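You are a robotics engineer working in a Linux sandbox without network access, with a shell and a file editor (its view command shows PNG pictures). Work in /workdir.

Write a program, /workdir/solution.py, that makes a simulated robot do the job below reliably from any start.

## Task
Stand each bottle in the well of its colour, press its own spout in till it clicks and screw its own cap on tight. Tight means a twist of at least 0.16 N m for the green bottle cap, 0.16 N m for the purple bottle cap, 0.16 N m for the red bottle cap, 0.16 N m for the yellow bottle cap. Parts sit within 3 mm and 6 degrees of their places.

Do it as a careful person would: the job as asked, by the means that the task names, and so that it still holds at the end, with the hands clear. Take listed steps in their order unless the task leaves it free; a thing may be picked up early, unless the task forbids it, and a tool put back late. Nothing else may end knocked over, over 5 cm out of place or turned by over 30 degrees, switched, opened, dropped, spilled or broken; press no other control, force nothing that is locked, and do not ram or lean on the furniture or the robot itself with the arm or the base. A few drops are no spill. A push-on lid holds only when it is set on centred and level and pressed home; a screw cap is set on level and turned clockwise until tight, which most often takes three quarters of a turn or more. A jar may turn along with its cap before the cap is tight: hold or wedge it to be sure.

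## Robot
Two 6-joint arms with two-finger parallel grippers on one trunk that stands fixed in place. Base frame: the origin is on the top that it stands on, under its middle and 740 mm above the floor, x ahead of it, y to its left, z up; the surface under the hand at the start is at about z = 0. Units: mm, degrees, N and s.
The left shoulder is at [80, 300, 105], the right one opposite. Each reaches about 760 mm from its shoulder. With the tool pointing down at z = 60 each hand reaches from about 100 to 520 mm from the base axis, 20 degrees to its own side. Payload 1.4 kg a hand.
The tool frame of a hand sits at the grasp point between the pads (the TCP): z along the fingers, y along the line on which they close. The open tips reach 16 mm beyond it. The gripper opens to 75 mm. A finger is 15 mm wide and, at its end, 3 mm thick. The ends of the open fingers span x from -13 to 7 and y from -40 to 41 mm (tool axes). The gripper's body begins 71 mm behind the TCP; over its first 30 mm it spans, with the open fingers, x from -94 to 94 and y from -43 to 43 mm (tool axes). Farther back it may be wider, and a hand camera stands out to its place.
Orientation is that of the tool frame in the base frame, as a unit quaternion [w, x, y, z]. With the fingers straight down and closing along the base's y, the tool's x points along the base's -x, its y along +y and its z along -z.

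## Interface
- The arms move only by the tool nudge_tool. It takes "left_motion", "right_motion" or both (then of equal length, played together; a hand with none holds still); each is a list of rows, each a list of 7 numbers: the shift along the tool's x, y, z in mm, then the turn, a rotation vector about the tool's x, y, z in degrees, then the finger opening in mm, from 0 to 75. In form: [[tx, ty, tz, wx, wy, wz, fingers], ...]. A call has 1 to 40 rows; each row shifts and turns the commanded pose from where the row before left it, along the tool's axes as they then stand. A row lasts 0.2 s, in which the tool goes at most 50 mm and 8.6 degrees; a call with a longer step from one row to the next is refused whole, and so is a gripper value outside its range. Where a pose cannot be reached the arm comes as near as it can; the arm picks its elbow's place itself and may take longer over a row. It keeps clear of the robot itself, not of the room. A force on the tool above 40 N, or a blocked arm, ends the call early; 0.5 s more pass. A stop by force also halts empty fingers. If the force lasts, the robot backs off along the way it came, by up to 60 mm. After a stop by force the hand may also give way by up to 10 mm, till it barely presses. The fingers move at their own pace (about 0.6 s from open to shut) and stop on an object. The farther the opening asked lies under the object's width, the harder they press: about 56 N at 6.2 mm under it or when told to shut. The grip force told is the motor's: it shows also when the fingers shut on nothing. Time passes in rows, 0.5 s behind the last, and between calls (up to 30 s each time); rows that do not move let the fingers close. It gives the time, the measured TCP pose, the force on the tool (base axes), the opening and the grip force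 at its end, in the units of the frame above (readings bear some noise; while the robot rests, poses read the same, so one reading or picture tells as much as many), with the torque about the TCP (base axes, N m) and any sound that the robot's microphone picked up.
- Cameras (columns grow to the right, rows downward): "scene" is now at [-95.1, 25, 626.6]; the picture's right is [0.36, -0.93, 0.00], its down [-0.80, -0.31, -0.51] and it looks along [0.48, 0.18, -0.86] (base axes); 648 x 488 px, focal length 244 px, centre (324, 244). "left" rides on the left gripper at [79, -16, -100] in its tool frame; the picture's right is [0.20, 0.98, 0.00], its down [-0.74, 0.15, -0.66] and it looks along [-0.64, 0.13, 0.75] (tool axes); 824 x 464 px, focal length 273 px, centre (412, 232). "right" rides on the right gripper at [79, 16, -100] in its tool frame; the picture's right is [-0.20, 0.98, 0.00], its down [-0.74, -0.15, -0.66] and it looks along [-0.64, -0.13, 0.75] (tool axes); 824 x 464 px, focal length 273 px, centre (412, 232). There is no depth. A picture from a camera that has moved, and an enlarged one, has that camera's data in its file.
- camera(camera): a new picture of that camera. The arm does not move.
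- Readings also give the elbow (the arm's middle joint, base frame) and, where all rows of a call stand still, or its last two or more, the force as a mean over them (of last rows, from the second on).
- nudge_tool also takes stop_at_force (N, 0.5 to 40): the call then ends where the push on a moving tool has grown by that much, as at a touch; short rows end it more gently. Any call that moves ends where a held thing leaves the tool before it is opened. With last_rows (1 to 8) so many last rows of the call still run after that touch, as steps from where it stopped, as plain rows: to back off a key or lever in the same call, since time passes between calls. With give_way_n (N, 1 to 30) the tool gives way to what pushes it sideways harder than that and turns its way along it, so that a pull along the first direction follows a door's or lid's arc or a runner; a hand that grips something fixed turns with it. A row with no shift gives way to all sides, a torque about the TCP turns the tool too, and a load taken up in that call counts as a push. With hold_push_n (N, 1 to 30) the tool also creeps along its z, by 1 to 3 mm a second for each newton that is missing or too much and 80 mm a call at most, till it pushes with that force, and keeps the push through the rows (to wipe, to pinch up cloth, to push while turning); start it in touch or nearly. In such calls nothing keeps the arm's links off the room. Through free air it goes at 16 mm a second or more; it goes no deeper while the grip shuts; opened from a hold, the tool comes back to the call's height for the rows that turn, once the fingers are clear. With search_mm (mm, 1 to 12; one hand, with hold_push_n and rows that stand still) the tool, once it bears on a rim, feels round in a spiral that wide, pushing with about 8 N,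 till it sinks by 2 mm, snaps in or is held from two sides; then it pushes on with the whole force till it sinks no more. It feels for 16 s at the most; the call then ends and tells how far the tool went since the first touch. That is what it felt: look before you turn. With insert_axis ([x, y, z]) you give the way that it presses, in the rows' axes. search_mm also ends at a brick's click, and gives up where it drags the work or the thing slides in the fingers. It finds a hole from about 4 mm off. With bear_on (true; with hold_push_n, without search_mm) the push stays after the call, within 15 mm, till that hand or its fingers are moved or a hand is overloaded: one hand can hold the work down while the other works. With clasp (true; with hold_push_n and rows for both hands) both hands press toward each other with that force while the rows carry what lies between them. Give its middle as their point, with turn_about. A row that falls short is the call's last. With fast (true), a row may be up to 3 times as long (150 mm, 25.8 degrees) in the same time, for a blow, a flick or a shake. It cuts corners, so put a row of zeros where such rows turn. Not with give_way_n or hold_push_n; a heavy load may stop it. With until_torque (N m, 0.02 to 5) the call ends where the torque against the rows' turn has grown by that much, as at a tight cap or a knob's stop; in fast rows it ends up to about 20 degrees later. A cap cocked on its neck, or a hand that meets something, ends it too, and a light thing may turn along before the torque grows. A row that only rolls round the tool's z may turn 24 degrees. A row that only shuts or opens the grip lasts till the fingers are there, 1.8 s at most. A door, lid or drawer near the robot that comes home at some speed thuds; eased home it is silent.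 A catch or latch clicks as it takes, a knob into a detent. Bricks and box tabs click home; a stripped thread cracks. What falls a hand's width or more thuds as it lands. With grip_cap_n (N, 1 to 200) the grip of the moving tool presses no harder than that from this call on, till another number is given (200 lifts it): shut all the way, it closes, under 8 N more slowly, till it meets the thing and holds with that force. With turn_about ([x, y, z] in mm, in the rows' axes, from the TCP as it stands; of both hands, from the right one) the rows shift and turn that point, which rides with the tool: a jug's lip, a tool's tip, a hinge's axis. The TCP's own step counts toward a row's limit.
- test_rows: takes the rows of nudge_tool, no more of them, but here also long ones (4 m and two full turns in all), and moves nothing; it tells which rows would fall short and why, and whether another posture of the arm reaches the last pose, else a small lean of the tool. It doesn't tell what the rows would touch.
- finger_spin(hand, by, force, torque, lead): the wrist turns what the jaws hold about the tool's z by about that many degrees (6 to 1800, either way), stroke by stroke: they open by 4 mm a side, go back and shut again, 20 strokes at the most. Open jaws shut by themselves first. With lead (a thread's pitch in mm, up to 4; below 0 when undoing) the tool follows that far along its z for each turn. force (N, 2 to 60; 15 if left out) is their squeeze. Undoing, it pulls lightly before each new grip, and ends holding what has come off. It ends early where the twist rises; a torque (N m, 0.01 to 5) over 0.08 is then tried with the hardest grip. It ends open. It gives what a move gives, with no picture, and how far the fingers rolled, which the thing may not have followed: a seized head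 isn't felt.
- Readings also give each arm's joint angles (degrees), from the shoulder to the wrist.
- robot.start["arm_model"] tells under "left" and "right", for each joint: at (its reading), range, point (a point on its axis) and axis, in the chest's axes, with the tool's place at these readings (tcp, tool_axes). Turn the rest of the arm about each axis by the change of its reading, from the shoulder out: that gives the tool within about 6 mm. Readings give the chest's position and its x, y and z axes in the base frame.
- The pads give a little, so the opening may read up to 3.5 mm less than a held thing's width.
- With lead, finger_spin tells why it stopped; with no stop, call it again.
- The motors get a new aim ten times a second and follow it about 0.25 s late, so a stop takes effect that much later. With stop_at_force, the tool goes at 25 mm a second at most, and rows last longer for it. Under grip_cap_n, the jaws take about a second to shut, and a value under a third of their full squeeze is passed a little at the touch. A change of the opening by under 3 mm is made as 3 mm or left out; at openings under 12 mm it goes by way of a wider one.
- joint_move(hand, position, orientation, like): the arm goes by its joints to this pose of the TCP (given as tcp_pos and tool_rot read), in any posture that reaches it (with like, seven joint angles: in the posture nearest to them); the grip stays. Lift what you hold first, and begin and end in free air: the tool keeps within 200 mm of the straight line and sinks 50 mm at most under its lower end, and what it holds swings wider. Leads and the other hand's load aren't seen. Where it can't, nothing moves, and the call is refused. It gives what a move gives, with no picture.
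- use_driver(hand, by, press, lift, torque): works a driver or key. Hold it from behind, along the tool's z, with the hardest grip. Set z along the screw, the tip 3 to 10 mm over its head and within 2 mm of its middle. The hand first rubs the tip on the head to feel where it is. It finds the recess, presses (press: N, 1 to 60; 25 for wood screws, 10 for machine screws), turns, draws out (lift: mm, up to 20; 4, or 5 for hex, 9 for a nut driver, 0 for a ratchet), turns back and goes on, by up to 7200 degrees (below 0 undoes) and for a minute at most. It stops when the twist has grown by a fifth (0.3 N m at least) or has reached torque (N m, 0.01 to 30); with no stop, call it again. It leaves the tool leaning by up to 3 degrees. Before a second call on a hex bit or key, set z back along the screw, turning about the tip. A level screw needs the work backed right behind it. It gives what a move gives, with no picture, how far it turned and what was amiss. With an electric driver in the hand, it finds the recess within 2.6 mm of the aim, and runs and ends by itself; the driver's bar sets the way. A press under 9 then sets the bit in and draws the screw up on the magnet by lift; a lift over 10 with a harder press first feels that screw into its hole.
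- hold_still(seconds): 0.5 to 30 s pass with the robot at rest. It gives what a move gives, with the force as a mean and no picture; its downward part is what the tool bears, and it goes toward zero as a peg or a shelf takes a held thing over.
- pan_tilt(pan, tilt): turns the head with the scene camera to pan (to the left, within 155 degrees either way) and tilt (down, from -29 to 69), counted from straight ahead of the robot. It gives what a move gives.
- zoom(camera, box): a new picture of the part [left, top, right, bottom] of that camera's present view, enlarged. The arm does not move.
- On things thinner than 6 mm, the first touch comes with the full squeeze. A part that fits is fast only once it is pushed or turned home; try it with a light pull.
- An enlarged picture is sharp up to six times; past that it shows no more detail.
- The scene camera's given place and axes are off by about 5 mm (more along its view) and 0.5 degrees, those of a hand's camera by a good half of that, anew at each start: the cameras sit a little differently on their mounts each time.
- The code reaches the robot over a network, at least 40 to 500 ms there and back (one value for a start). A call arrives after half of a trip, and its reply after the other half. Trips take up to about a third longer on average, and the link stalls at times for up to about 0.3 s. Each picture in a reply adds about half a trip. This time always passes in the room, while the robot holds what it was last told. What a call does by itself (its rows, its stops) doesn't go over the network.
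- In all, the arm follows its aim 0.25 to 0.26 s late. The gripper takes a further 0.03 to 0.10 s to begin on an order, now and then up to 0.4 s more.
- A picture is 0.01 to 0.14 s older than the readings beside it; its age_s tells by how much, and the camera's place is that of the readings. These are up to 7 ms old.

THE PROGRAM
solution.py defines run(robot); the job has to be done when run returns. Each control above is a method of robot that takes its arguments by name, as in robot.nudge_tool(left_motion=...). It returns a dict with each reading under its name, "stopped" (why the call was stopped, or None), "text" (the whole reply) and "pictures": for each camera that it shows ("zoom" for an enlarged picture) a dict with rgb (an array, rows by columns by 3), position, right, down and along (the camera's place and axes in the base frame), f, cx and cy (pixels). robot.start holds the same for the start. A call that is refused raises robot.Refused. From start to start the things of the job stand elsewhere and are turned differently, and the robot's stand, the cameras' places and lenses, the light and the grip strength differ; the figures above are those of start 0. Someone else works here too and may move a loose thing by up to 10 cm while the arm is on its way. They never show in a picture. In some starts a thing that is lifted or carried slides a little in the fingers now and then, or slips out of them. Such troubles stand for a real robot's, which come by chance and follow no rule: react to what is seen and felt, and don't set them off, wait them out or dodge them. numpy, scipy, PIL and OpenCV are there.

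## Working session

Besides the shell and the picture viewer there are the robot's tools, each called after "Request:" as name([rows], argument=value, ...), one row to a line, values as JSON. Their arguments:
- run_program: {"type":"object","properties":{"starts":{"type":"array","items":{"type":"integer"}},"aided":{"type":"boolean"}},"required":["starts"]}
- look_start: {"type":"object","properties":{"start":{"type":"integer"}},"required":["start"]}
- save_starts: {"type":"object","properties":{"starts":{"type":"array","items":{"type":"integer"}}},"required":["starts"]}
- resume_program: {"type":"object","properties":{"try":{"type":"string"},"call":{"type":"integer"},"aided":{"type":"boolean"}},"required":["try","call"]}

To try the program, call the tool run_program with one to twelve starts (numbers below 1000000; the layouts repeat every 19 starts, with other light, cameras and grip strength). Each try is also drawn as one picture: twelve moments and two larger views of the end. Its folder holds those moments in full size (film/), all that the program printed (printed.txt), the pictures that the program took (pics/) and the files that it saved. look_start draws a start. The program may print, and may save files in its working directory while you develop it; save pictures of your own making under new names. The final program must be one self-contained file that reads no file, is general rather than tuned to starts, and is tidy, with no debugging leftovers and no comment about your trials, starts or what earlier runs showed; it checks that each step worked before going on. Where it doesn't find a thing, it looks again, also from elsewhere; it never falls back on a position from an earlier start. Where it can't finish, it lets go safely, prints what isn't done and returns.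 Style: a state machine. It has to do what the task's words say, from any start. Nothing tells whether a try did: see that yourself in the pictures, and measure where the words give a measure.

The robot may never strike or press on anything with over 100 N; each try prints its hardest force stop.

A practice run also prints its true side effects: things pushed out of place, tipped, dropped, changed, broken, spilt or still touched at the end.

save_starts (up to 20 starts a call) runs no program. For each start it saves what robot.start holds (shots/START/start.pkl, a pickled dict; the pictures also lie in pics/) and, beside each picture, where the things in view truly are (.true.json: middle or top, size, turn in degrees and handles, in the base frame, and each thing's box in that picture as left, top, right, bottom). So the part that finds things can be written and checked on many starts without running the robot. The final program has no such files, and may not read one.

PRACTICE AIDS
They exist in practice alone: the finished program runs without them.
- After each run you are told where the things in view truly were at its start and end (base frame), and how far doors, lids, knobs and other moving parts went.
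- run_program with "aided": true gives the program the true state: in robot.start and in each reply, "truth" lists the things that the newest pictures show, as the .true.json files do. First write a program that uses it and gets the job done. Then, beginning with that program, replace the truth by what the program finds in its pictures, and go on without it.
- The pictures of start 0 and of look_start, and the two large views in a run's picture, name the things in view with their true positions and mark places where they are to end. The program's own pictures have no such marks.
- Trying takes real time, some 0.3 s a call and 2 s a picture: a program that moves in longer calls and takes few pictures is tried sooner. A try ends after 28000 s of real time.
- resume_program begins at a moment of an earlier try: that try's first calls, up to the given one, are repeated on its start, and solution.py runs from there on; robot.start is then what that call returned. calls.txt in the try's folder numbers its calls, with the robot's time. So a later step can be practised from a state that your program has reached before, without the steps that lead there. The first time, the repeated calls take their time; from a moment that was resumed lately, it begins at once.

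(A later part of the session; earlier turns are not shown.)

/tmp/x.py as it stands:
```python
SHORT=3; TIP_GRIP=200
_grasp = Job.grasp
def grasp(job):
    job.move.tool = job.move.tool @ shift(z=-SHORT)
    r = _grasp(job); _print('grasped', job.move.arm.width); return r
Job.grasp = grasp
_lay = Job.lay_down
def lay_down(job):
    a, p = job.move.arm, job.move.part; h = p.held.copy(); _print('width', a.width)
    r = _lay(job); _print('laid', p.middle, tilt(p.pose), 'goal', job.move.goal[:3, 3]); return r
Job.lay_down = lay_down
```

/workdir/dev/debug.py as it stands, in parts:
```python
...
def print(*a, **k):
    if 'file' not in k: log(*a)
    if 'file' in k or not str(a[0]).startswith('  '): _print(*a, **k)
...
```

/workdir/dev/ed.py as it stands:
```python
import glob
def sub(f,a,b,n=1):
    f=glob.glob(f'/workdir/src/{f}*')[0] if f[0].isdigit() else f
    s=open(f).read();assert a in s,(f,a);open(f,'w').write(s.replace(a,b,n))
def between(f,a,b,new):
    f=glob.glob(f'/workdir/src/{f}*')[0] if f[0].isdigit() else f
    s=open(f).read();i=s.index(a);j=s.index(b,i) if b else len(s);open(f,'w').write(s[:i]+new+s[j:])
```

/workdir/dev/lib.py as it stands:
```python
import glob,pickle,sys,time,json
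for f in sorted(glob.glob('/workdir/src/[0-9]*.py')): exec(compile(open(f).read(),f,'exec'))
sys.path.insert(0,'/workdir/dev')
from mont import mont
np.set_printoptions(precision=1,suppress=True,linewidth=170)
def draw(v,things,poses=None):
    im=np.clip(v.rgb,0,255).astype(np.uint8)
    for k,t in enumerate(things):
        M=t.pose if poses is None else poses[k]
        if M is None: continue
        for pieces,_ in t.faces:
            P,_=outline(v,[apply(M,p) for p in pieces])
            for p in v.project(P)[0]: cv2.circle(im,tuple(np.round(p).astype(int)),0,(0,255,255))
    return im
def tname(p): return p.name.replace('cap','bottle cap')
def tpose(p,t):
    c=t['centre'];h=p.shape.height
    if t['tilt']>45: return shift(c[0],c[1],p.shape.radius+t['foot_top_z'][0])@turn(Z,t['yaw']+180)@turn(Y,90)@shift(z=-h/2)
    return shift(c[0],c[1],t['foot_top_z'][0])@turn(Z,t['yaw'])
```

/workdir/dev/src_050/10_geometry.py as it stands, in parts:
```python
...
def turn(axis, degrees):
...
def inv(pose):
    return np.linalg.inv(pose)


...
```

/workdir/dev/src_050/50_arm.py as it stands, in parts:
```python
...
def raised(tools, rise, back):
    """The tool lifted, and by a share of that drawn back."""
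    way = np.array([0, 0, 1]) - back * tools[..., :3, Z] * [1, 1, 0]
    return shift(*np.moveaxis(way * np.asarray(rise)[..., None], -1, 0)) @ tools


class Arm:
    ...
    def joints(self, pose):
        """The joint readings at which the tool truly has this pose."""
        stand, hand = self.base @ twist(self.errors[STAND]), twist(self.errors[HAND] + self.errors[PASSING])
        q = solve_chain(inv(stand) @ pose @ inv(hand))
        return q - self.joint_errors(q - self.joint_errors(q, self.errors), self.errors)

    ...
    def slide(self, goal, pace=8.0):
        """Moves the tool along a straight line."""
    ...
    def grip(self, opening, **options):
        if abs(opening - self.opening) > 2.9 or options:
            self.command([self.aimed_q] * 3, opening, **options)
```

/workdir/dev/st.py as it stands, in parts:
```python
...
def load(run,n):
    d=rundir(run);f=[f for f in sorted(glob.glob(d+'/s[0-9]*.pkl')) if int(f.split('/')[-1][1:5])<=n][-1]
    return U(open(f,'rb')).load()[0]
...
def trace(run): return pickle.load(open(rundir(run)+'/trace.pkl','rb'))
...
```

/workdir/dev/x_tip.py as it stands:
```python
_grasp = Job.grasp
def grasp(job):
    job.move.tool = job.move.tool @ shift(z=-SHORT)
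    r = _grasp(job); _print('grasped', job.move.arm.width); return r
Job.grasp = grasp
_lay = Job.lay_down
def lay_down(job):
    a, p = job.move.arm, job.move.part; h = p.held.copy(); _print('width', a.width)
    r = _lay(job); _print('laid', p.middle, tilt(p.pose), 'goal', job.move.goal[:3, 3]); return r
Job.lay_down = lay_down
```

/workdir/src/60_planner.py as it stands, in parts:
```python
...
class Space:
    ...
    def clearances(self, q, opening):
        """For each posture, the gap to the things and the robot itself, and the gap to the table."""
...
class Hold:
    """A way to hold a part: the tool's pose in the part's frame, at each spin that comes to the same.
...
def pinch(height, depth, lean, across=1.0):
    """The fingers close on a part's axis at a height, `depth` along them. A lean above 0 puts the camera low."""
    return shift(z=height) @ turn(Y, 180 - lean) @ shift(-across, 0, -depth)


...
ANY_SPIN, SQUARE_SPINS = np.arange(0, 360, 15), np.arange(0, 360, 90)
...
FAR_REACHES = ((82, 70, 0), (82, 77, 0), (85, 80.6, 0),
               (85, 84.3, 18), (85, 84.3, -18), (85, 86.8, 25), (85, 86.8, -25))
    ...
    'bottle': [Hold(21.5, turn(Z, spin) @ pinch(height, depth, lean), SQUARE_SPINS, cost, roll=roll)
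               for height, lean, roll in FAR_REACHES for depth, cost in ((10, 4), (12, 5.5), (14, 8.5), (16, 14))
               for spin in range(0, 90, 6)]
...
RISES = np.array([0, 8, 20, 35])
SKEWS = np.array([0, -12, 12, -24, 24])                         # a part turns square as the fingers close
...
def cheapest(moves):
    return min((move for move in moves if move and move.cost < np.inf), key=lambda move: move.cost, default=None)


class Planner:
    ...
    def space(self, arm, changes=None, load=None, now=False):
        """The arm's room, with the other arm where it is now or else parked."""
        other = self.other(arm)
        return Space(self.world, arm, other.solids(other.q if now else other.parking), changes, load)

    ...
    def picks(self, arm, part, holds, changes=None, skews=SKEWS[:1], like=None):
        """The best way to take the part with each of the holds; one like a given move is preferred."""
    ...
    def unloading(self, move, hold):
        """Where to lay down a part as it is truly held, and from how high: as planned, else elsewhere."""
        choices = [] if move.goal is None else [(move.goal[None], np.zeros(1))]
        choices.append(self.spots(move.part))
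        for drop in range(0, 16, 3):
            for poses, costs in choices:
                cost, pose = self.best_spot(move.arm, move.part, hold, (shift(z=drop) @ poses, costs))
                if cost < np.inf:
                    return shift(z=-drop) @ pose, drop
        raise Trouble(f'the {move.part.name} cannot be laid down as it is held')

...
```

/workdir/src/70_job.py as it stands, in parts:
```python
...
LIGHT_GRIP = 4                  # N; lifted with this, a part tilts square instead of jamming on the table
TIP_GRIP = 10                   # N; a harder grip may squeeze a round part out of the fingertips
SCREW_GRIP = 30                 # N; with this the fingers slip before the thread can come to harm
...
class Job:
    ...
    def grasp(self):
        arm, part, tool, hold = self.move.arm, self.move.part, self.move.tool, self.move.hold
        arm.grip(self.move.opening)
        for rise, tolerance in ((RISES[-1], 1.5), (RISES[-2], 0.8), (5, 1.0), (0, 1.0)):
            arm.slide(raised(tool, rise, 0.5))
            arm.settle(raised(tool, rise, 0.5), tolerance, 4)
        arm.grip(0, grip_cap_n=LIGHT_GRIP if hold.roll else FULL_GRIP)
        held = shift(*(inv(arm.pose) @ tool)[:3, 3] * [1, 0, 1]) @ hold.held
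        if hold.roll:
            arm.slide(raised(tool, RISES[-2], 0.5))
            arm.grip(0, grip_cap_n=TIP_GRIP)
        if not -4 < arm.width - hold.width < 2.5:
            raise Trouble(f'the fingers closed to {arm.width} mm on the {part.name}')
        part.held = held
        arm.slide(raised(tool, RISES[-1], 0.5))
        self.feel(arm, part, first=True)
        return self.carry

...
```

```bash
cd /workdir && cat src/50_arm.py
```

```text
# ---------------------------------------------------------------- an arm

LOWEST = np.array([-140, -30, -71, -86.5, -80, -115])           # joint limits, with some reserve
HIGHEST = np.array([140, 112, 80, 86.5, 80, 115])
STIFFNESS = np.array([80, 80, 80, 10, 10, 10])                  # of the joints, N m / rad
STRETCHED = -60.0                                               # with a straighter elbow the arm is unsteady
FOLDED = np.array([0, -20, 12, 82, 0, 0])
SWINGS = np.array([58, 45, 30, 15, 0])                          # outward, to park a folded arm
OPEN = 75.0
MOUNT_DOUBT = np.diag([4, 4, 4, 0.3, 0.3, 0.3])**2

# How far an arm may truly be from its readings: its stand, its joints' zeros, its hand, three
# sags under its own weight, and what changes from one posture to the next.
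ERROR_SPREAD = np.array([12, 12, 4, 0.6, 0.6, 1, 0.5, 1, 1, 3, 3, 3, 3, 3, 3, 1, 1, 1, 0.3, 0.7, 0.4,
                         0.5, 0.5, 0.5, 0.12, 0.12, 0.12])
STAND, ZEROS, HAND, SAG, PASSING = (slice(*ends) for ends in ((0, 6), (6, 12), (12, 18), (18, 21), (21, 27)))


def finger_pieces(width, back=-4.0):
    """The two fingers as convex pieces in the tool's frame, from their tips to z = back."""
    thick, edge = 2.7 + 0.168 * (16 - back), -4.3 - 0.907 * (16 - back)
    corners = np.array([[7, 0, 15.1], [6.1, 0, 16], [6.1, 2.7, 16], [7, 2.7, 15.1], [-4.3, 0, 16], [-4.3, 2.7, 16],
                        [7, 0, back], [7, thick, back], [edge, 0, back], [edge, thick - 1, back]])
    return [(corners + [0, width / 2, 0]) * [1, side, 1] for side in (1, -1)]


def joint_reserve(q):
    return np.nan_to_num(np.minimum(q - LOWEST, HIGHEST - q).min(-1), nan=-99)


def raised(tools, rise, back):
    """The tool lifted, and by a share of that drawn back."""
    way = np.array([0, 0, 1]) - back * tools[..., :3, Z] * [1, 1, 0]
    return shift(*np.moveaxis(way * np.asarray(rise)[..., None], -1, 0)) @ tools


class Arm:
    """Moves one arm, and learns from its camera where its hand truly is."""

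    def __init__(self, robot, side):
        self.robot, self.side = robot, side
        self.sign = 1 if side == 'left' else -1
        self.base = shift(60, 300 * self.sign, 105)
        self.note(robot.start)
        self.aim = self.reading                                 # the commanded pose
        self.aim_known = True
        self.bias = np.zeros(6)                                 # what the joints' aims must lead by
        self.opening, self.heard = OPEN, ''
        self.first_q = self.q
        self.parkings = FOLDED + np.outer(self.sign * SWINGS, np.eye(6)[0])
        self.parking = self.parkings[0]
        picture = robot.start['pictures'][side]
        self.mount = self.given_mount = inv(self.reading) @ camera_pose(picture)
        self.white = white_of(picture['rgb'])
        self.errors, self.covariance = np.zeros(len(ERROR_SPREAD)), np.diag(ERROR_SPREAD**2)
        self.mount_known = self.calibrated = False
        self.calibrations = 0

    def note(self, reply):
        rotation = Rotation.from_quat(np.roll(reply[self.side + '_tool_rot'], -1))
        self.reply, self.reading = reply, make_pose(rotation, reply[self.side + '_tcp_pos'])

    @property
    def q(self):
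        return solve_chain(inv(self.base) @ self.reading)

    @property
    def pose(self):
        return self.tool(self.q)

    @property
    def aimed_q(self):
        return solve_chain(inv(self.base) @ self.aim)

    @property
    def width(self):
        return self.reply[self.side + '_grip_width']

    @property
    def parked(self):
        return np.abs(self.q - self.parking).max() < 5

    def joint_errors(self, q, errors):
        shoulder, pitch, yaw = np.radians([q[..., 1], q[..., 1:4].sum(-1), q[..., 4]])
        sag = np.zeros_like(q)
        sag[..., [1, 3, 4]] = np.stack([np.sin(shoulder), np.cos(pitch) * np.cos(yaw), np.sin(pitch) * np.sin(yaw)], -1)
        return errors[ZEROS] + sag * np.insert(errors[SAG], [0, 1, 3], 0)

    def frames(self, q, errors=None):
        """The true frames of upper arm, forearm, wrist and tool at these joint readings."""
        errors = self.errors if errors is None else errors
        *links, tool = self.base @ twist(errors[STAND]) @ np.array(chain(q + self.joint_errors(q, errors)))
        return *links, tool @ twist(errors[HAND] + errors[PASSING])

    def tool(self, q, errors=None):
        return self.frames(q, errors)[3]

    def solids(self, q):
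        upper, fore, _, tool = self.frames(q)
        return [solid(60, 60, 0, 320, 60, upper), solid(165, 45, -40, 105, 0, fore @ shift(125)),
                solid(105, 65, -270, 18, 0, tool @ shift(-5))]

    def joints(self, pose):
        """The joint readings at which the tool truly has this pose."""
        stand, hand = self.base @ twist(self.errors[STAND]), twist(self.errors[HAND] + self.errors[PASSING])
        q = solve_chain(inv(stand) @ pose @ inv(hand))
        return q - self.joint_errors(q - self.joint_errors(q, self.errors), self.errors)

    def camera_doubt(self, q):
        """How the camera's pose depends on the arm's errors, and its covariance."""
        poses = np.array([self.tool(q, self.errors + step) @ self.mount
                          for step in np.vstack([0 * self.errors, 0.01 * np.eye(len(self.errors))])])
        slope = untwist(poses[1:] @ inv(poses[0]))
        slope[:, :3] = poses[1:, :3, 3] - poses[0, :3, 3]
        slope = slope.T / 0.01
        return slope, slope @ self.covariance @ slope.T

    def forget_posture(self):
        self.errors[PASSING] = self.covariance[PASSING] = self.covariance[:, PASSING] = 0
        drift = 0.0002 * ERROR_SPREAD**2
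        drift[PASSING] = ERROR_SPREAD[PASSING]**2
        self.covariance += np.diag(drift)

    def learn(self, fit):
        """Takes in where a picture showed the camera to be (a Kalman update)."""
        slope, doubt = self.camera_doubt(self.q)
        gain = self.covariance @ slope.T @ inv(doubt)
        self.errors += gain @ fit.step
        self.covariance -= gain @ (doubt - fit.covariance) @ gain.T

    def find_mount(self):
        """Finds how the camera sits on the hand from the fingertips' outline, if that is clear."""
        fingers = Thing('fingers')
        fingers.faces = [(finger_pieces(self.width, -25), DARK)]
        picture = take_picture(self.robot, self.side, self.mount, np.vstack(finger_pieces(self.width, 6)), 7)
        view = View(picture, self.white, self.mount)
        fits = [Fit(view, [(fingers, np.eye(4), FIXED)], MOUNT_DOUBT, (4, 3, 2, 1, 0.5, 0.5), first)
                for first in np.vstack([np.zeros(6), 4 * np.eye(6)[:3], -4 * np.eye(6)[:3]])]
        best = max(fits, key=lambda fit: fit.agreement[0])
        if best.agreement[0] > 0.6:
            self.mount, self.mount_known = best.camera, True

    def sees(self, q, point):
        """In which of the postures the point is well within the camera's picture."""
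        x, y, z = apply(inv(self.tool(q) @ self.mount), point).T
        return (np.abs(x) < 1.3 * z) & (np.abs(y) < 0.7 * z)

    def view(self, points=None, margin=0.0):
        """A picture from the hand, enlarged to the given points and a margin round them."""
        picture = take_picture(self.robot, self.side, self.pose @ self.mount, points, margin)
        self.reading = camera_pose(picture) @ inv(self.given_mount)
        view = View(picture, self.white, self.pose @ self.mount)
        view.wipe(view.labels, [(finger_pieces(self.width, -50), DARK | PLAIN)], self.pose, 1)
        return view

    def command(self, path, openings=None, **options):
        """Sends joint aims, one to a row. Says whether all rows were played."""
        poses = self.base @ chain(path)[3]
        openings = np.broadcast_to(self.opening if openings is None else openings, len(poses))
        self.opening = float(openings[-1])
        steps = untwist(inv(np.concatenate([[self.aim], poses[:-1]])) @ poses)
        rows = np.column_stack([steps, openings]).tolist()
        for first in range(0, len(rows), 40):
            self.note(self.robot.nudge_tool(**{self.side + '_motion': rows[first:first + 40]}, **options))
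            self.heard += self.reply.get('heard') or ''
            if self.reply['stopped'] or any('out of reach' in key for key in self.reply):
                self.aim, self.aim_known = self.reading, False
                return False
        self.aim = poses[-1]
        return True

    def rows_through(self, corners, pace=25.0):
        """Joint aims from the present one through the corners, at most `pace` mm apart."""
        rows = [self.aimed_q]
        for corner in corners:
            poses = chain(np.linspace(rows[-1], corner, 9))[3]
            steps = untwist(inv(poses[:-1]) @ poses[1:])
            count = 8 * max(norm(steps[:, :3]).max() / pace, norm(steps[:, 3:]).max() / 7.5)
            count = max(count, np.abs(corner - rows[-1]).max() / 7.5, 1)
            rows += list(np.linspace(rows[-1], corner, int(np.ceil(count)) + 1)[1:])
        return np.array(rows[1:])

    def move(self, corners, pace=25.0):
        if joint_reserve(np.array(corners)).min() < -5:
            raise Trouble(f'a pose is out of the {self.side} arm\'s reach')
        if not self.command(self.rows_through(list(corners) + [corners[-1]], pace)):
            raise Trouble(f'the {self.side} arm was stopped: {self.reply["stopped"] or "out of reach"}')

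    def follow(self, path, pace=25.0):
        """Travels along a planned way, resting a moment at each corner."""
        self.bias = np.zeros(6)
        self.move(np.repeat(path, 2, 0), pace)
        if not self.aim_known:
            goal = self.base @ chain(path[-1])[3]
            self.note(self.robot.joint_move(
                hand=self.side, position=goal[:3, 3].tolist(),
                orientation=np.roll(Rotation.from_matrix(goal[:3, :3]).as_quat(), 1).tolist()))
            self.aim, self.aim_known = goal, True

    def slide(self, goal, pace=8.0):
        """Moves the tool along a straight line."""
        start = self.tool(self.aimed_q - self.bias)
        step = untwist(inv(start) @ goal)
        if norm(step[:3]) > 90 or norm(step[3:]) > 20:
            raise Trouble(f'the {self.side} hand is not where it should be')
        shares = np.linspace(0, 1, int(norm(step[:3]) / pace) + 2)[1:]
        self.move(self.joints(np.array([start @ twist(share * step) for share in shares])) + self.bias, 2 * pace)

    def settle(self, goal, tolerance, tries=8):
        """Works the tool onto a pose against the joints' friction, by damped least squares."""
        weights = np.array([1, 1, 1, 3, 3, 3])
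        for _ in range(tries):
            miss = untwist(inv(self.pose) @ goal)
            if norm(miss[:3]) < tolerance and norm(miss[3:]) < 0.7:
                break
            slope = weights * untwist(inv(self.pose) @ self.tool(self.q + 0.01 * np.eye(6))) / 0.01
            step = np.linalg.solve(slope @ slope.T + 0.5 * np.eye(6), slope @ (weights * miss))
            self.bias = np.clip(self.bias + 0.6 * step / max(1, np.abs(step).max() / 2), -2.5, 2.5)
            self.move([self.joints(goal) + self.bias])

    def lead_for(self, q, force):
        """How far the joints' aims must lead for the tool to push with this force."""
        moved = self.tool(q + 0.01 * np.eye(6))[:, :3, 3] - self.tool(q)[:3, 3]
        return np.degrees(np.asarray(force) @ (moved.T / np.radians(0.01) / 1000) / STIFFNESS)

    def twist_about(self, point):
        """The torque that the hand feels about the vertical through a point."""
        lever = (self.pose[:3, 3] - point) / 1000
        return self.reply[self.side + '_moment'][Z] + np.cross(lever, self.reply[self.side + '_mean force'])[Z]

    def relax(self):
        """Takes the aim back to where the hand is, so that it doesn't jump when it lets go."""
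        self.bias = np.zeros(6)
        self.move([self.q])

    def lift(self):
        """Goes up from wherever the hand is, or up and back, as far as it can reach."""
        start = max(self.pose, self.tool(self.aimed_q - self.bias), key=lambda pose: pose[Z, 3])
        for rise, back in grid([35, 15], [0, 0.5, 1.5]):
            goal = raised(start, rise, back)
            if joint_reserve(self.joints(goal)) > -1.5:
                return self.slide(goal)

    def grip(self, opening, **options):
        if abs(opening - self.opening) > 2.9 or options:
            self.command([self.aimed_q] * 3, opening, **options)
```

```bash
cd /workdir && sed -i 's/for drop in range(0, 16, 3):/for drop in range(0, 25, 3):/' src/60_planner.py && (echo "SHORT=3; TIP_GRIP=10"; cat dev/x_tip.py) > /tmp/x.py && python build.py --resume 052_start194 255 --stop "state in ('choose',)" --extra /tmp/x.py
```

```text
['/workdir/runs/052_start194/s0255_grasp.pkl']
```

Request:
resume_program(try="052_start194", call=255)

```text
start 194: the program ran to its end; ended at 506 s after 17 calls; force stops 0; side effects: none; picture: runs/058_start194/film.png
truly, at the start (base frame, mm): green bottle middle [294.0, 461.0, 44.0], turned 31.0 degrees; purple bottle middle [659.0, 442.0, 44.0], turned -116.0 degrees; red bottle middle [363.0, 351.0, 44.0], turned 180.0 degrees; green spout middle [297.0, 141.0, 11.0], turned -116.0 degrees; green bottle cap middle [560.0, 96.0, 16.0], turned 51.0 degrees; purple spout middle [324.0, -50.0, 11.0], turned -56.0 degrees; purple bottle cap middle [264.0, 241.0, 16.0], turned 139.0 degrees; red spout middle [492.0, 9.0, 11.0], turned -106.0 degrees; red bottle cap middle [359.0, 249.0, 16.0], turned 14.0 degrees; yellow spout middle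 [509.0, 365.0, 11.0], turned -144.0 degrees; yellow bottle cap middle [237.0, -170.0, 16.0], turned -142.0 degrees; spout board middle [175.0, 23.0, 8.0], turned -135.0 degrees; bottle leaflet middle [675.0, -52.0, 133.0], turned -141.0 degrees
truly, at the end (base frame, mm): green bottle middle [527.0, 261.0, 52.0], turned -45.0 degrees; purple bottle middle [477.0, 211.0, 52.0], turned -136.0 degrees; red bottle middle [425.0, 160.0, 52.0], turned 135.0 degrees; yellow bottle middle [821.0, 467.0, 44.0], turned 75.0 degrees; green spout middle [297.0, 141.0, 11.0], turned -116.0 degrees; green bottle cap middle [560.0, 96.0, 16.0], turned 51.0 degrees; purple spout middle [324.0, -50.0, 11.0], turned -56.0 degrees; purple bottle cap middle [264.0, 241.0, 16.0], turned 139.0 degrees; red spout middle [492.0, 9.0, 11.0], turned -106.0 degrees; red bottle cap middle [359.0, 249.0, 16.0], turned 14.0 degrees; yellow spout middle [509.0, 365.0, 11.0], turned -144.0 degrees; yellow bottle cap middle [237.0, -170.0, 16.0], turned -142.0 degrees
grasp: the left arm was stopped: stopped in row 4 (left hand): the held thing left the tool; the commanded pose is now the measured one
calls 272 done gb pb rb
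```

```bash
cd /workdir && python dev/tr.py 052_start194 264 276 | cut -c1-220; echo; python dev/tr.py 058 264 276 | cut -c1-220; echo; python dev/tr.py 057 264 276 | cut -c1-220; echo;  python dev/tr.py 053 264 276 | cut -c1-220; cat dev/tr.py
```

```text
tool [802.9 477.2  86.7] z [ 0.9  0.3 -0.1] q [ 12.8  78.8 -61.3 -13.1   7.7 -24.1] part [814.1 481.3  -0. ] [ 0. -0.  1.]
264 l 2 t 493.2 off [ 1.3 -0.   0.9  0.1  0.   0. ] F [-0.8, 0.1, 0.1] w 35.1  
265 l 2 t 494.4 off [ 1.5  0.1  0.5  0.3 -0.3 -0.1] F [-0.4, 0.4, 0.0] w 35.1  
266 l 2 t 495.7 off [ 1.4  0.1  0.4  0.2 -0.2  0. ] F [0.1, 0.4, -0.2] w 35.1  
267 l 2 t 497.0 off [ 1.   0.5  0.5  0.2 -0.2  0. ] F [0.4, -0.5, -0.6] w 35.1  
268 l 3 t 498.8 off [ 2.   1.  -0.7 -0.2  0.6  0.1] F [-1.5, -0.2, -0.3] w 26.6  
269 l 4 t 501.0 off [ -8.1  -2.6 -11.8  -0.6   1.    0.2] F [2.7, 1.2, -0.7] w 22.2  
270 l 3 t 502.3 off [ -9.3  -2.1 -11.5  -0.6   0.9   0. ] F [0.3, 0.1, -0.8] w 0.0 stopped in row 2 (left hand): the held thing left the tool;  
271 l 3 t 503.9 off [ -9.5  -1.9 -11.6  -0.6   0.9   0. ] F [0.9, -0.5, 0.2] w 35.1  
272 l 6 t 505.9 off [-31.3 -11.9 -12.3  -1.    1.6   0.2] F [-0.1, -0.3, -0.9] w 35.1  
274 l 33 t 513.9 off [-166.8  155.2 -614.6  -44.6   56.2   -5.5] F [0.4, 0.0, 1.1] w 35.1  
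275 l 0 t 514.9 off [-165.8  154.8 -615.1  -44.5   56.4   -5.5] F [-0.2, 1.4, 0.8] w 35.1  

tool [802.9 477.2  86.7] z [ 0.9  0.3 -0.1] q [ 12.8  78.8 -61.3 -13.1   7.7 -24.1] part [814.1 481.3  -0. ] [ 0. -0.  1.]
264 l 2 t 492.7 off [-16.5  -7.8 -14.1  -0.1   0.3   0.1] F [-3.1, 0.4, 0.1] w 35.1  
265 l 4 t 494.3 off [-2.7 -2.  -6.2 -0.1  0.3  0.1] F [-3.3, -0.8, 0.4] w 35.1  
266 l 2 t 495.6 off [-3.6 -1.9 -6.3 -0.   0.2  0. ] F [-0.4, 0.0, 0.7] w 35.1  
267 l 2 t 496.8 off [ 0.2  0.  -4.  -0.2  0.1 -0. ] F [-1.5, -0.9, 0.0] w 35.1  
268 l 3 t 498.8 off [-0.9 -0.7 -2.9  0.3 -0.3 -0.1] F [2.2, 0.2, -0.1] w 24.1  
269 l 4 t 501.8 off [ -8.6  -2.4 -13.8  -0.2   0.7   0.2] F [0.3, -0.1, 0.0] w 0.4 stopped in row 4 (left hand): the held thing left the tool;  
270 l 3 t 503.5 off [ -8.6  -2.5 -13.8  -0.3   0.7   0.1] F [-0.1, 0.8, -0.3] w 35.1  
271 l 6 t 505.5 off [-34.7 -15.3 -15.2  -0.4   1.2   0.2] F [-3.8, -1.2, -1.1] w 35.1  

tool [802.9 477.2  86.7] z [ 0.9  0.3 -0.1] q [ 12.8  78.8 -61.3 -13.1   7.7 -24.1] part [814.1 481.3  -0. ] [ 0. -0.  1.]
264 l 2 t 493.2 off [ 0.8 -0.2 -1.8 -0.2  0.1 -0. ] F [-0.7, 0.0, 1.1] w 35.1  
265 l 2 t 494.4 off [ 0.8 -0.2 -1.8 -0.2  0.1 -0. ] F [-0.5, -0.1, 0.0] w 35.1  
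266 l 2 t 495.7 off [ 1.2  0.2 -2.2 -0.1 -0.2 -0.1] F [0.8, 0.1, 0.2] w 35.1  
267 l 2 t 497.0 off [ 1.1  0.3 -2.5 -0.1 -0.2 -0.1] F [2.3, -0.1, -0.8] w 35.1  
268 l 2 t 498.2 off [ 0.9  0.5 -2.7  0.2 -0.  -0. ] F [1.7, 1.1, -0.2] w 35.1  
269 l 3 t 500.2 off [-0.6 -0.1 -3.6 -0.1 -0.   0. ] F [-1.9, -0.4, 0.9] w 24.1  
270 l 4 t 502.4 off [ -5.1  -1.8 -15.3  -0.5   1.7   0.4] F [7.1, 1.7, -1.4] w 21.1  
271 l 3 t 503.8 off [ -4.7  -1.7 -15.3  -0.6   1.8   0.4] F [3.6, 0.5, -0.9] w 20.7  
272 l 4 t 505.5 off [-12.9  -5.1 -23.3  -0.9   2.4   0.5] F [2.1, 0.4, -0.8] w 20.7  

tool [802.9 477.2  86.7] z [ 0.9  0.3 -0.1] q [ 12.8  78.8 -61.3 -13.1   7.7 -24.1] part [814.1 481.3  -0. ] [ 0. -0.  1.]
264 l 4 t 493.2 off [-2.3 -1.5 -2.6 -0.2  0.3  0. ] F [-4.1, -0.1, 1.6] w 35.1  
265 l 2 t 494.4 off [-3.6 -3.  -2.7  0.4  0.  -0. ] F [7.0, 2.4, -0.4] w 35.1  
266 l 2 t 495.7 off [-3.6 -1.7 -2.5  0.2 -0.  -0. ] F [0.1, -0.1, 0.6] w 35.1  
267 l 2 t 497.0 off [ 1.  -1.1 -0.7  0.4  0.1 -0. ] F [4.7, 1.1, 0.7] w 35.1  
268 l 2 t 498.3 off [-0.1  0.6  0.4 -0.1 -0.2 -0.1] F [8.9, 2.8, -1.3] w 35.1  
269 l 3 t 500.8 off [-2.5 -0.1  0.8 -0.3 -0.6 -0.1] F [-1.4, -0.5, 1.1] w 24.1  
270 l 4 t 502.5 off [ -3.7  -0.1 -10.2  -0.7   0.7   0.2] F [1.0, 0.2, -1.6] w 24.1  
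271 l 3 t 503.9 off [ -4.8  -0.5 -10.9  -0.9   1.    0.3] F [0.0, 0.1, -1.0] w 21.8  
272 l 4 t 505.6 off [ -9.6  -2.1 -19.5  -1.3   2.1   0.5] F [0.6, 0.2, -1.5] w 21.8  
274 l 40 t 518.0 off [  43.6 -340.8 -280.2   23.8    0.1   24. ] F [6.2, -3.8, -1.2] w 21.8  
275 l 36 t 526.1 off [ 190.8 -379.1 -586.4   52.3   24.    23.1] F [-0.6, 1.5, -0.2] w 21.8  
exec(open('dev/st.py').read())
run,a,b=sys.argv[1],int(sys.argv[2]),int(sys.argv[3])
job=load(run,a);m=job.move
if m: print('tool',m.tool[:3,3],'z',m.tool[:3,2].round(2),'q',m.arm.joints(m.tool),'part',m.part.pose[:3,3],m.part.pose[:3,2].round(2))
for n,h,kw,r in trace(run):
    if a<=n<=b:
        arm=job.arms[h=='right'];arm.note(r);rows=kw.get(h+'_motion',[])
        e=untwist(inv(m.tool)@arm.pose) if m and len(sys.argv)<5 else arm.pose[:3,3]
        print(n,h[0],len(rows),'t',r['time'],'off',e,'F',r[h+'_force'],'w',r[h+'_grip_width'],r['stopped'] and r['stopped'][:60] or '',r.get('heard') or '')
```

```bash
cd /workdir && sed -n '268,273p' runs/052_start194/calls.txt && cat > solution.py <<'E'
def run(robot):
    print(robot.start['left_grip_width'])
    for cap in (4, 10, 20, 35, 200):
        r = robot.nudge_tool(left_motion=[[0]*7]*5, grip_cap_n=cap)
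        print(cap, r['left_grip_width'], r['left_finger_force'], r['stopped'])
        if cap == 4: robot.camera(camera='left')
        if r['stopped']: break
E
```

```text
268 498.8 s nudge_tool
269 501.0 s nudge_tool
270 502.3 s nudge_tool
271 503.9 s nudge_tool
272 505.9 s nudge_tool
273 506.3 s camera
```

Request:
resume_program(try="052_start194", call=269)

```text
start 194: the program ran to its end; ended at 509 s after 5 calls; force stops 0; side effects: none; picture: runs/059_start194/film.png
truly, at the start (base frame, mm): green bottle middle [294.0, 461.0, 44.0], turned 31.0 degrees; purple bottle middle [659.0, 442.0, 44.0], turned -116.0 degrees; red bottle middle [363.0, 351.0, 44.0], turned 180.0 degrees; green spout middle [297.0, 141.0, 11.0], turned -116.0 degrees; green bottle cap middle [560.0, 96.0, 16.0], turned 51.0 degrees; purple spout middle [324.0, -50.0, 11.0], turned -56.0 degrees; purple bottle cap middle [264.0, 241.0, 16.0], turned 139.0 degrees; red spout middle [492.0, 9.0, 11.0], turned -106.0 degrees; red bottle cap middle [359.0, 249.0, 16.0], turned 14.0 degrees; yellow spout middle [509.0, 365.0, 11.0], turned -144.0 degrees; yellow bottle cap middle [237.0, -170.0, 16.0], turned -142.0 degrees; spout board middle [175.0, 23.0, 8.0], turned -135.0 degrees; bottle leaflet middle [675.0, -52.0, 133.0], turned -141.0 degrees
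truly, at the end (base frame, mm): green bottle middle [527.0, 261.0, 52.0], turned -45.0 degrees; purple bottle middle [477.0, 211.0, 52.0], turned -136.0 degrees; red bottle middle [425.0, 160.0, 52.0], turned 135.0 degrees; yellow bottle middle [869.0, 442.0, 18.0], turned 77.0 degrees; green spout middle [297.0, 141.0, 11.0], turned -116.0 degrees; green bottle cap middle [560.0, 96.0, 16.0], turned 51.0 degrees; purple spout middle [324.0, -50.0, 11.0], turned -56.0 degrees; purple bottle cap middle [264.0, 241.0, 16.0], turned 139.0 degrees; red spout middle [492.0, 9.0, 11.0], turned -106.0 degrees; red bottle cap middle [359.0, 249.0, 16.0], turned 14.0 degrees; yellow spout middle [509.0, 365.0, 11.0], turned -144.0 degrees; yellow bottle cap middle [237.0, -170.0, 16.0], turned -142.0 degrees
22.2
4 22.2 6.9 None
10 22.2 6.8 None
20 21.8 15.8 None
35 0.0 39.2 stopped in row 4 (left hand): the held thing left the tool; the commanded pose is now the measured one
```

```bash
cd /workdir && ls runs/059_start194/pics && python -c "
from PIL import Image;import glob
f=sorted(glob.glob('runs/059_start194/pics/*left.png'))[-1];Image.open(f).crop((250,100,650,400)).resize((1000,750),Image.LANCZOS).save('v/m.png')"
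```

```text
310_left.json
310_left.png
```

View /workdir/v/m.png

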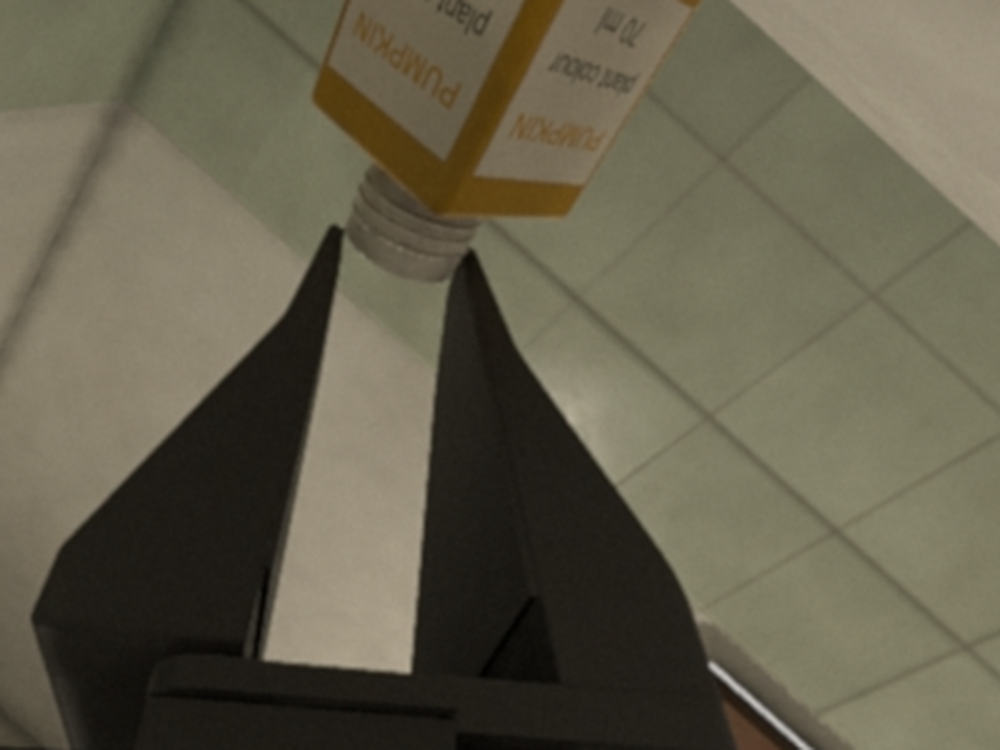

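```bash
cd /workdir && python - <<'E'
exec(open('dev/st.py').read())
for n,h,kw,r in trace('052_start194'):
    if n in(269,): print(np.round(kw['left_motion'],2).tolist())
E
cat > solution.py <<'E'
def run(robot):
    robot.camera(camera='left')
    for k in range(2):
        r = robot.nudge_tool(left_motion=[[-6, -2.8, -1.2, 0, 0, 0, 0]]*(3-k) + [[0]*7])
        print(r['left_grip_width'], r['left_finger_force'], r['stopped'], r['left_tcp_pos'], r['left_joint angles'])
        robot.camera(camera='left')
    for cap in (10, 20, 35, 200):
        r = robot.nudge_tool(left_motion=[[0]*7]*5, grip_cap_n=cap)
        print(cap, r['left_grip_width'], r['left_finger_force'], r['stopped'])
        if r['stopped']: break
E
```

```text
[[-5.78, -2.39, -4.09, -0.0, 0.0, 0.0, 0.0], [-5.77, -2.4, -4.05, -0.0, 0.0, 0.0, 0.0], [-5.77, -2.4, -4.02, -0.0, 0.0, 0.0, 0.0], [0.0, -0.0, 0.0, 0.0, 0.0, -0.0, 0.0]]
```

Request:
resume_program(try="052_start194", call=268)

```text
start 194: the program ran to its end; ended at 511 s after 9 calls; force stops 0; side effects: paste yellow is still touched; picture: runs/060_start194/film.png
truly, at the start (base frame, mm): green bottle middle [294.0, 461.0, 44.0], turned 31.0 degrees; purple bottle middle [659.0, 442.0, 44.0], turned -116.0 degrees; red bottle middle [363.0, 351.0, 44.0], turned 180.0 degrees; green spout middle [297.0, 141.0, 11.0], turned -116.0 degrees; green bottle cap middle [560.0, 96.0, 16.0], turned 51.0 degrees; purple spout middle [324.0, -50.0, 11.0], turned -56.0 degrees; purple bottle cap middle [264.0, 241.0, 16.0], turned 139.0 degrees; red spout middle [492.0, 9.0, 11.0], turned -106.0 degrees; red bottle cap middle [359.0, 249.0, 16.0], turned 14.0 degrees; yellow spout middle [509.0, 365.0, 11.0],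 turned -144.0 degrees; yellow bottle cap middle [237.0, -170.0, 16.0], turned -142.0 degrees; spout board middle [175.0, 23.0, 8.0], turned -135.0 degrees; bottle leaflet middle [675.0, -52.0, 133.0], turned -141.0 degrees
truly, at the end (base frame, mm): green bottle middle [527.0, 261.0, 52.0], turned -45.0 degrees; purple bottle middle [477.0, 211.0, 52.0], turned -136.0 degrees; red bottle middle [425.0, 160.0, 52.0], turned 135.0 degrees; yellow bottle middle [812.0, 468.0, 51.0], turned 74.0 degrees; green spout middle [297.0, 141.0, 11.0], turned -116.0 degrees; green bottle cap middle [560.0, 96.0, 16.0], turned 51.0 degrees; purple spout middle [324.0, -50.0, 11.0], turned -56.0 degrees; purple bottle cap middle [264.0, 241.0, 16.0], turned 139.0 degrees; red spout middle [492.0, 9.0, 11.0], turned -106.0 degrees; red bottle cap middle [359.0, 249.0, 16.0], turned 14.0 degrees; yellow spout middle [509.0, 365.0, 11.0], turned -144.0 degrees; yellow bottle cap middle [237.0, -170.0, 16.0], turned -142.0 degrees
22.6 6.4 None [805.4, 471.2, 87.0] [-12.6, 77.2, 0.0, 28.8, -9.5, 97.8, 23.9]
22.6 6.5 None [803.0, 472.2, 89.0] [-12.7, 76.9, 0.0, 27.7, -6.8, 97.8, 23.9]
10 22.6 6.7 None
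20 22.2 18.5 None
35 21.8 30.8 None
200 21.8 52.0 None
```

```bash
cd /workdir && python -c "
from PIL import Image;import glob,numpy as np
F=sorted(glob.glob('runs/060_start194/pics/*left.png'))[-3:];print(F);Image.fromarray(np.hstack([np.array(Image.open(f).convert('RGB').crop((320,120,560,330)).resize((560,490),Image.LANCZOS)) for f in F])).save('v/m.png')
exec(open('dev/st.py').read())
for n,h,kw,r in trace('052_start194'):
    if n in(267,268,269): print(r['left_tcp_pos'],r['left_joint angles'])
"
```

```text
['runs/060_start194/pics/308_left.png', 'runs/060_start194/pics/310_left.png', 'runs/060_start194/pics/312_left.png']
[808.5, 474.4, 79.8] [-12.8, 79.1, 0.0, 28.6, -13.5, 97.7, 24.1]
[807.2, 473.9, 78.8] [-12.8, 78.8, 0.0, 28.6, -12.3, 97.7, 24.1]
[796.9, 471.4, 89.9] [-12.7, 71.7, 0.0, 40.0, -16.0, 97.8, 24.1]
```

View /workdir/v/m.png

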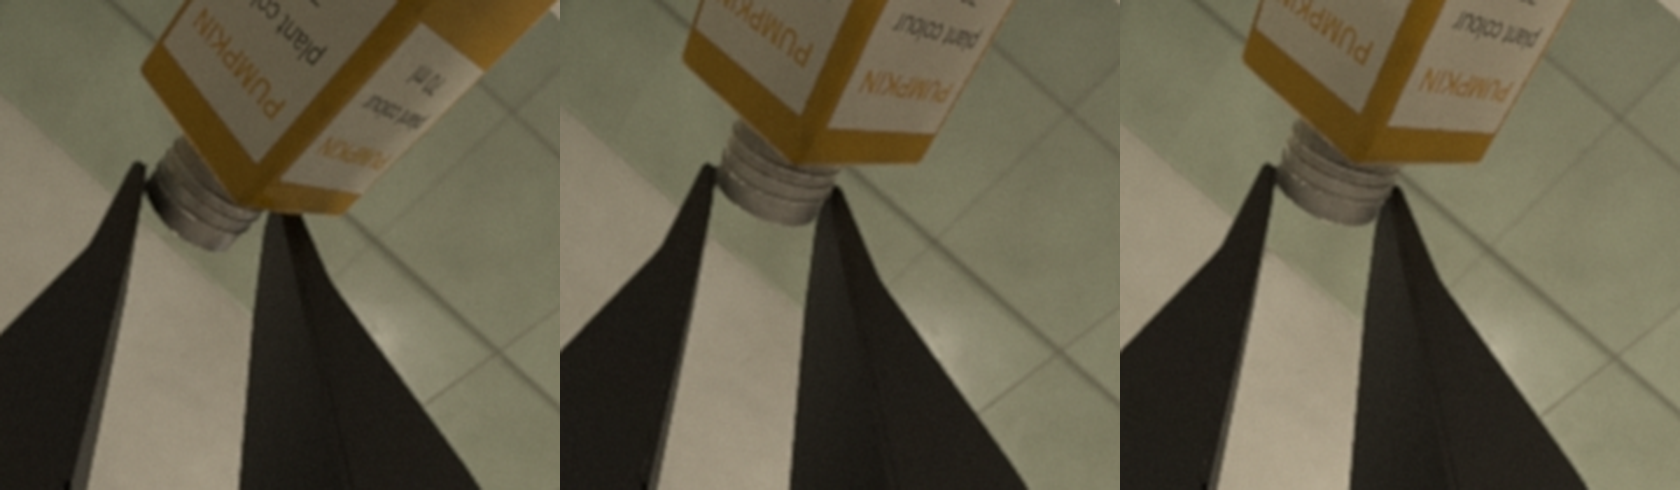

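```bash
cd /workdir && cat > /tmp/a.py <<'E'
exec(open('dev/st.py').read())
j=load('052_start194',255);m=j.move;p=m.part;a=m.arm;pl=j.planner
spin=np.degrees(np.arctan2(*inv(m.hold.held)[[1,0],2]))
print('chosen',m.cost,m.hold.cost,m.hold.roll,a.joints(m.tool))
for h,lean,roll in FAR_REACHES[2:]:
  for depth in (6,8,10,12,14):
    H=[Hold(21.5, turn(Z, s) @ pinch(h, depth, lean), SQUARE_SPINS, 0, roll=roll) for s in range(0,90,6)]
    b=cheapest(pl.picks(a,p,H,skews=SKEWS[:1]))
    if b: print(lean,roll,depth,round(b.cost,1),a.joints(b.tool),np.ravel(pl.space(a,{p:None}).clearances(a.joints(b.tool)[None],35.5)))
E
python /tmp/a.py
```

```text
chosen 11.212325131570609 5.5 -25 [ 12.8  78.8 -61.3 -13.1   7.7 -24.1]
84.3 -18 14 7.2 [ 12.3  79.8 -66.3  -6.5   8.2 -17.4] [40.   2.7]
86.8 -25 10 7.4 [ 12.8  80.7 -65.1 -11.1   7.7 -24.1] [40.   2.5]
86.8 -25 12 5.7 [ 12.8  78.8 -61.3 -13.1   7.7 -24.1] [40.   2.6]
86.8 -25 14 4.6 [ 12.7  77.3 -58.2 -14.6   7.8 -24.1] [40.   2.8]
```

```bash
cd /workdir && cat > /tmp/e8.py <<'E'
exec(open('dev/ed.py').read())
sub('70',"""            arm.slide(raised(tool, RISES[-2], 0.5))
            arm.grip(0, grip_cap_n=TIP_GRIP)""","""            arm.slide(raised(tool, RISES[-2] + 5, 0.1))
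            arm.grip(0, grip_cap_n=TIP_GRIP)""")
sub('70',"TIP_GRIP = 10 ","TIP_GRIP = 15 ")
sub('60',"((10, 4), (12, 5.5), (14, 8.5), (16, 14))","((10, 4), (12, 6.5), (14, 10), (16, 15))")
E
python /tmp/e8.py && python build.py --stop "all(b.done for b in job.world.of_kind('bottle'))"
```

```text
(no output)
```

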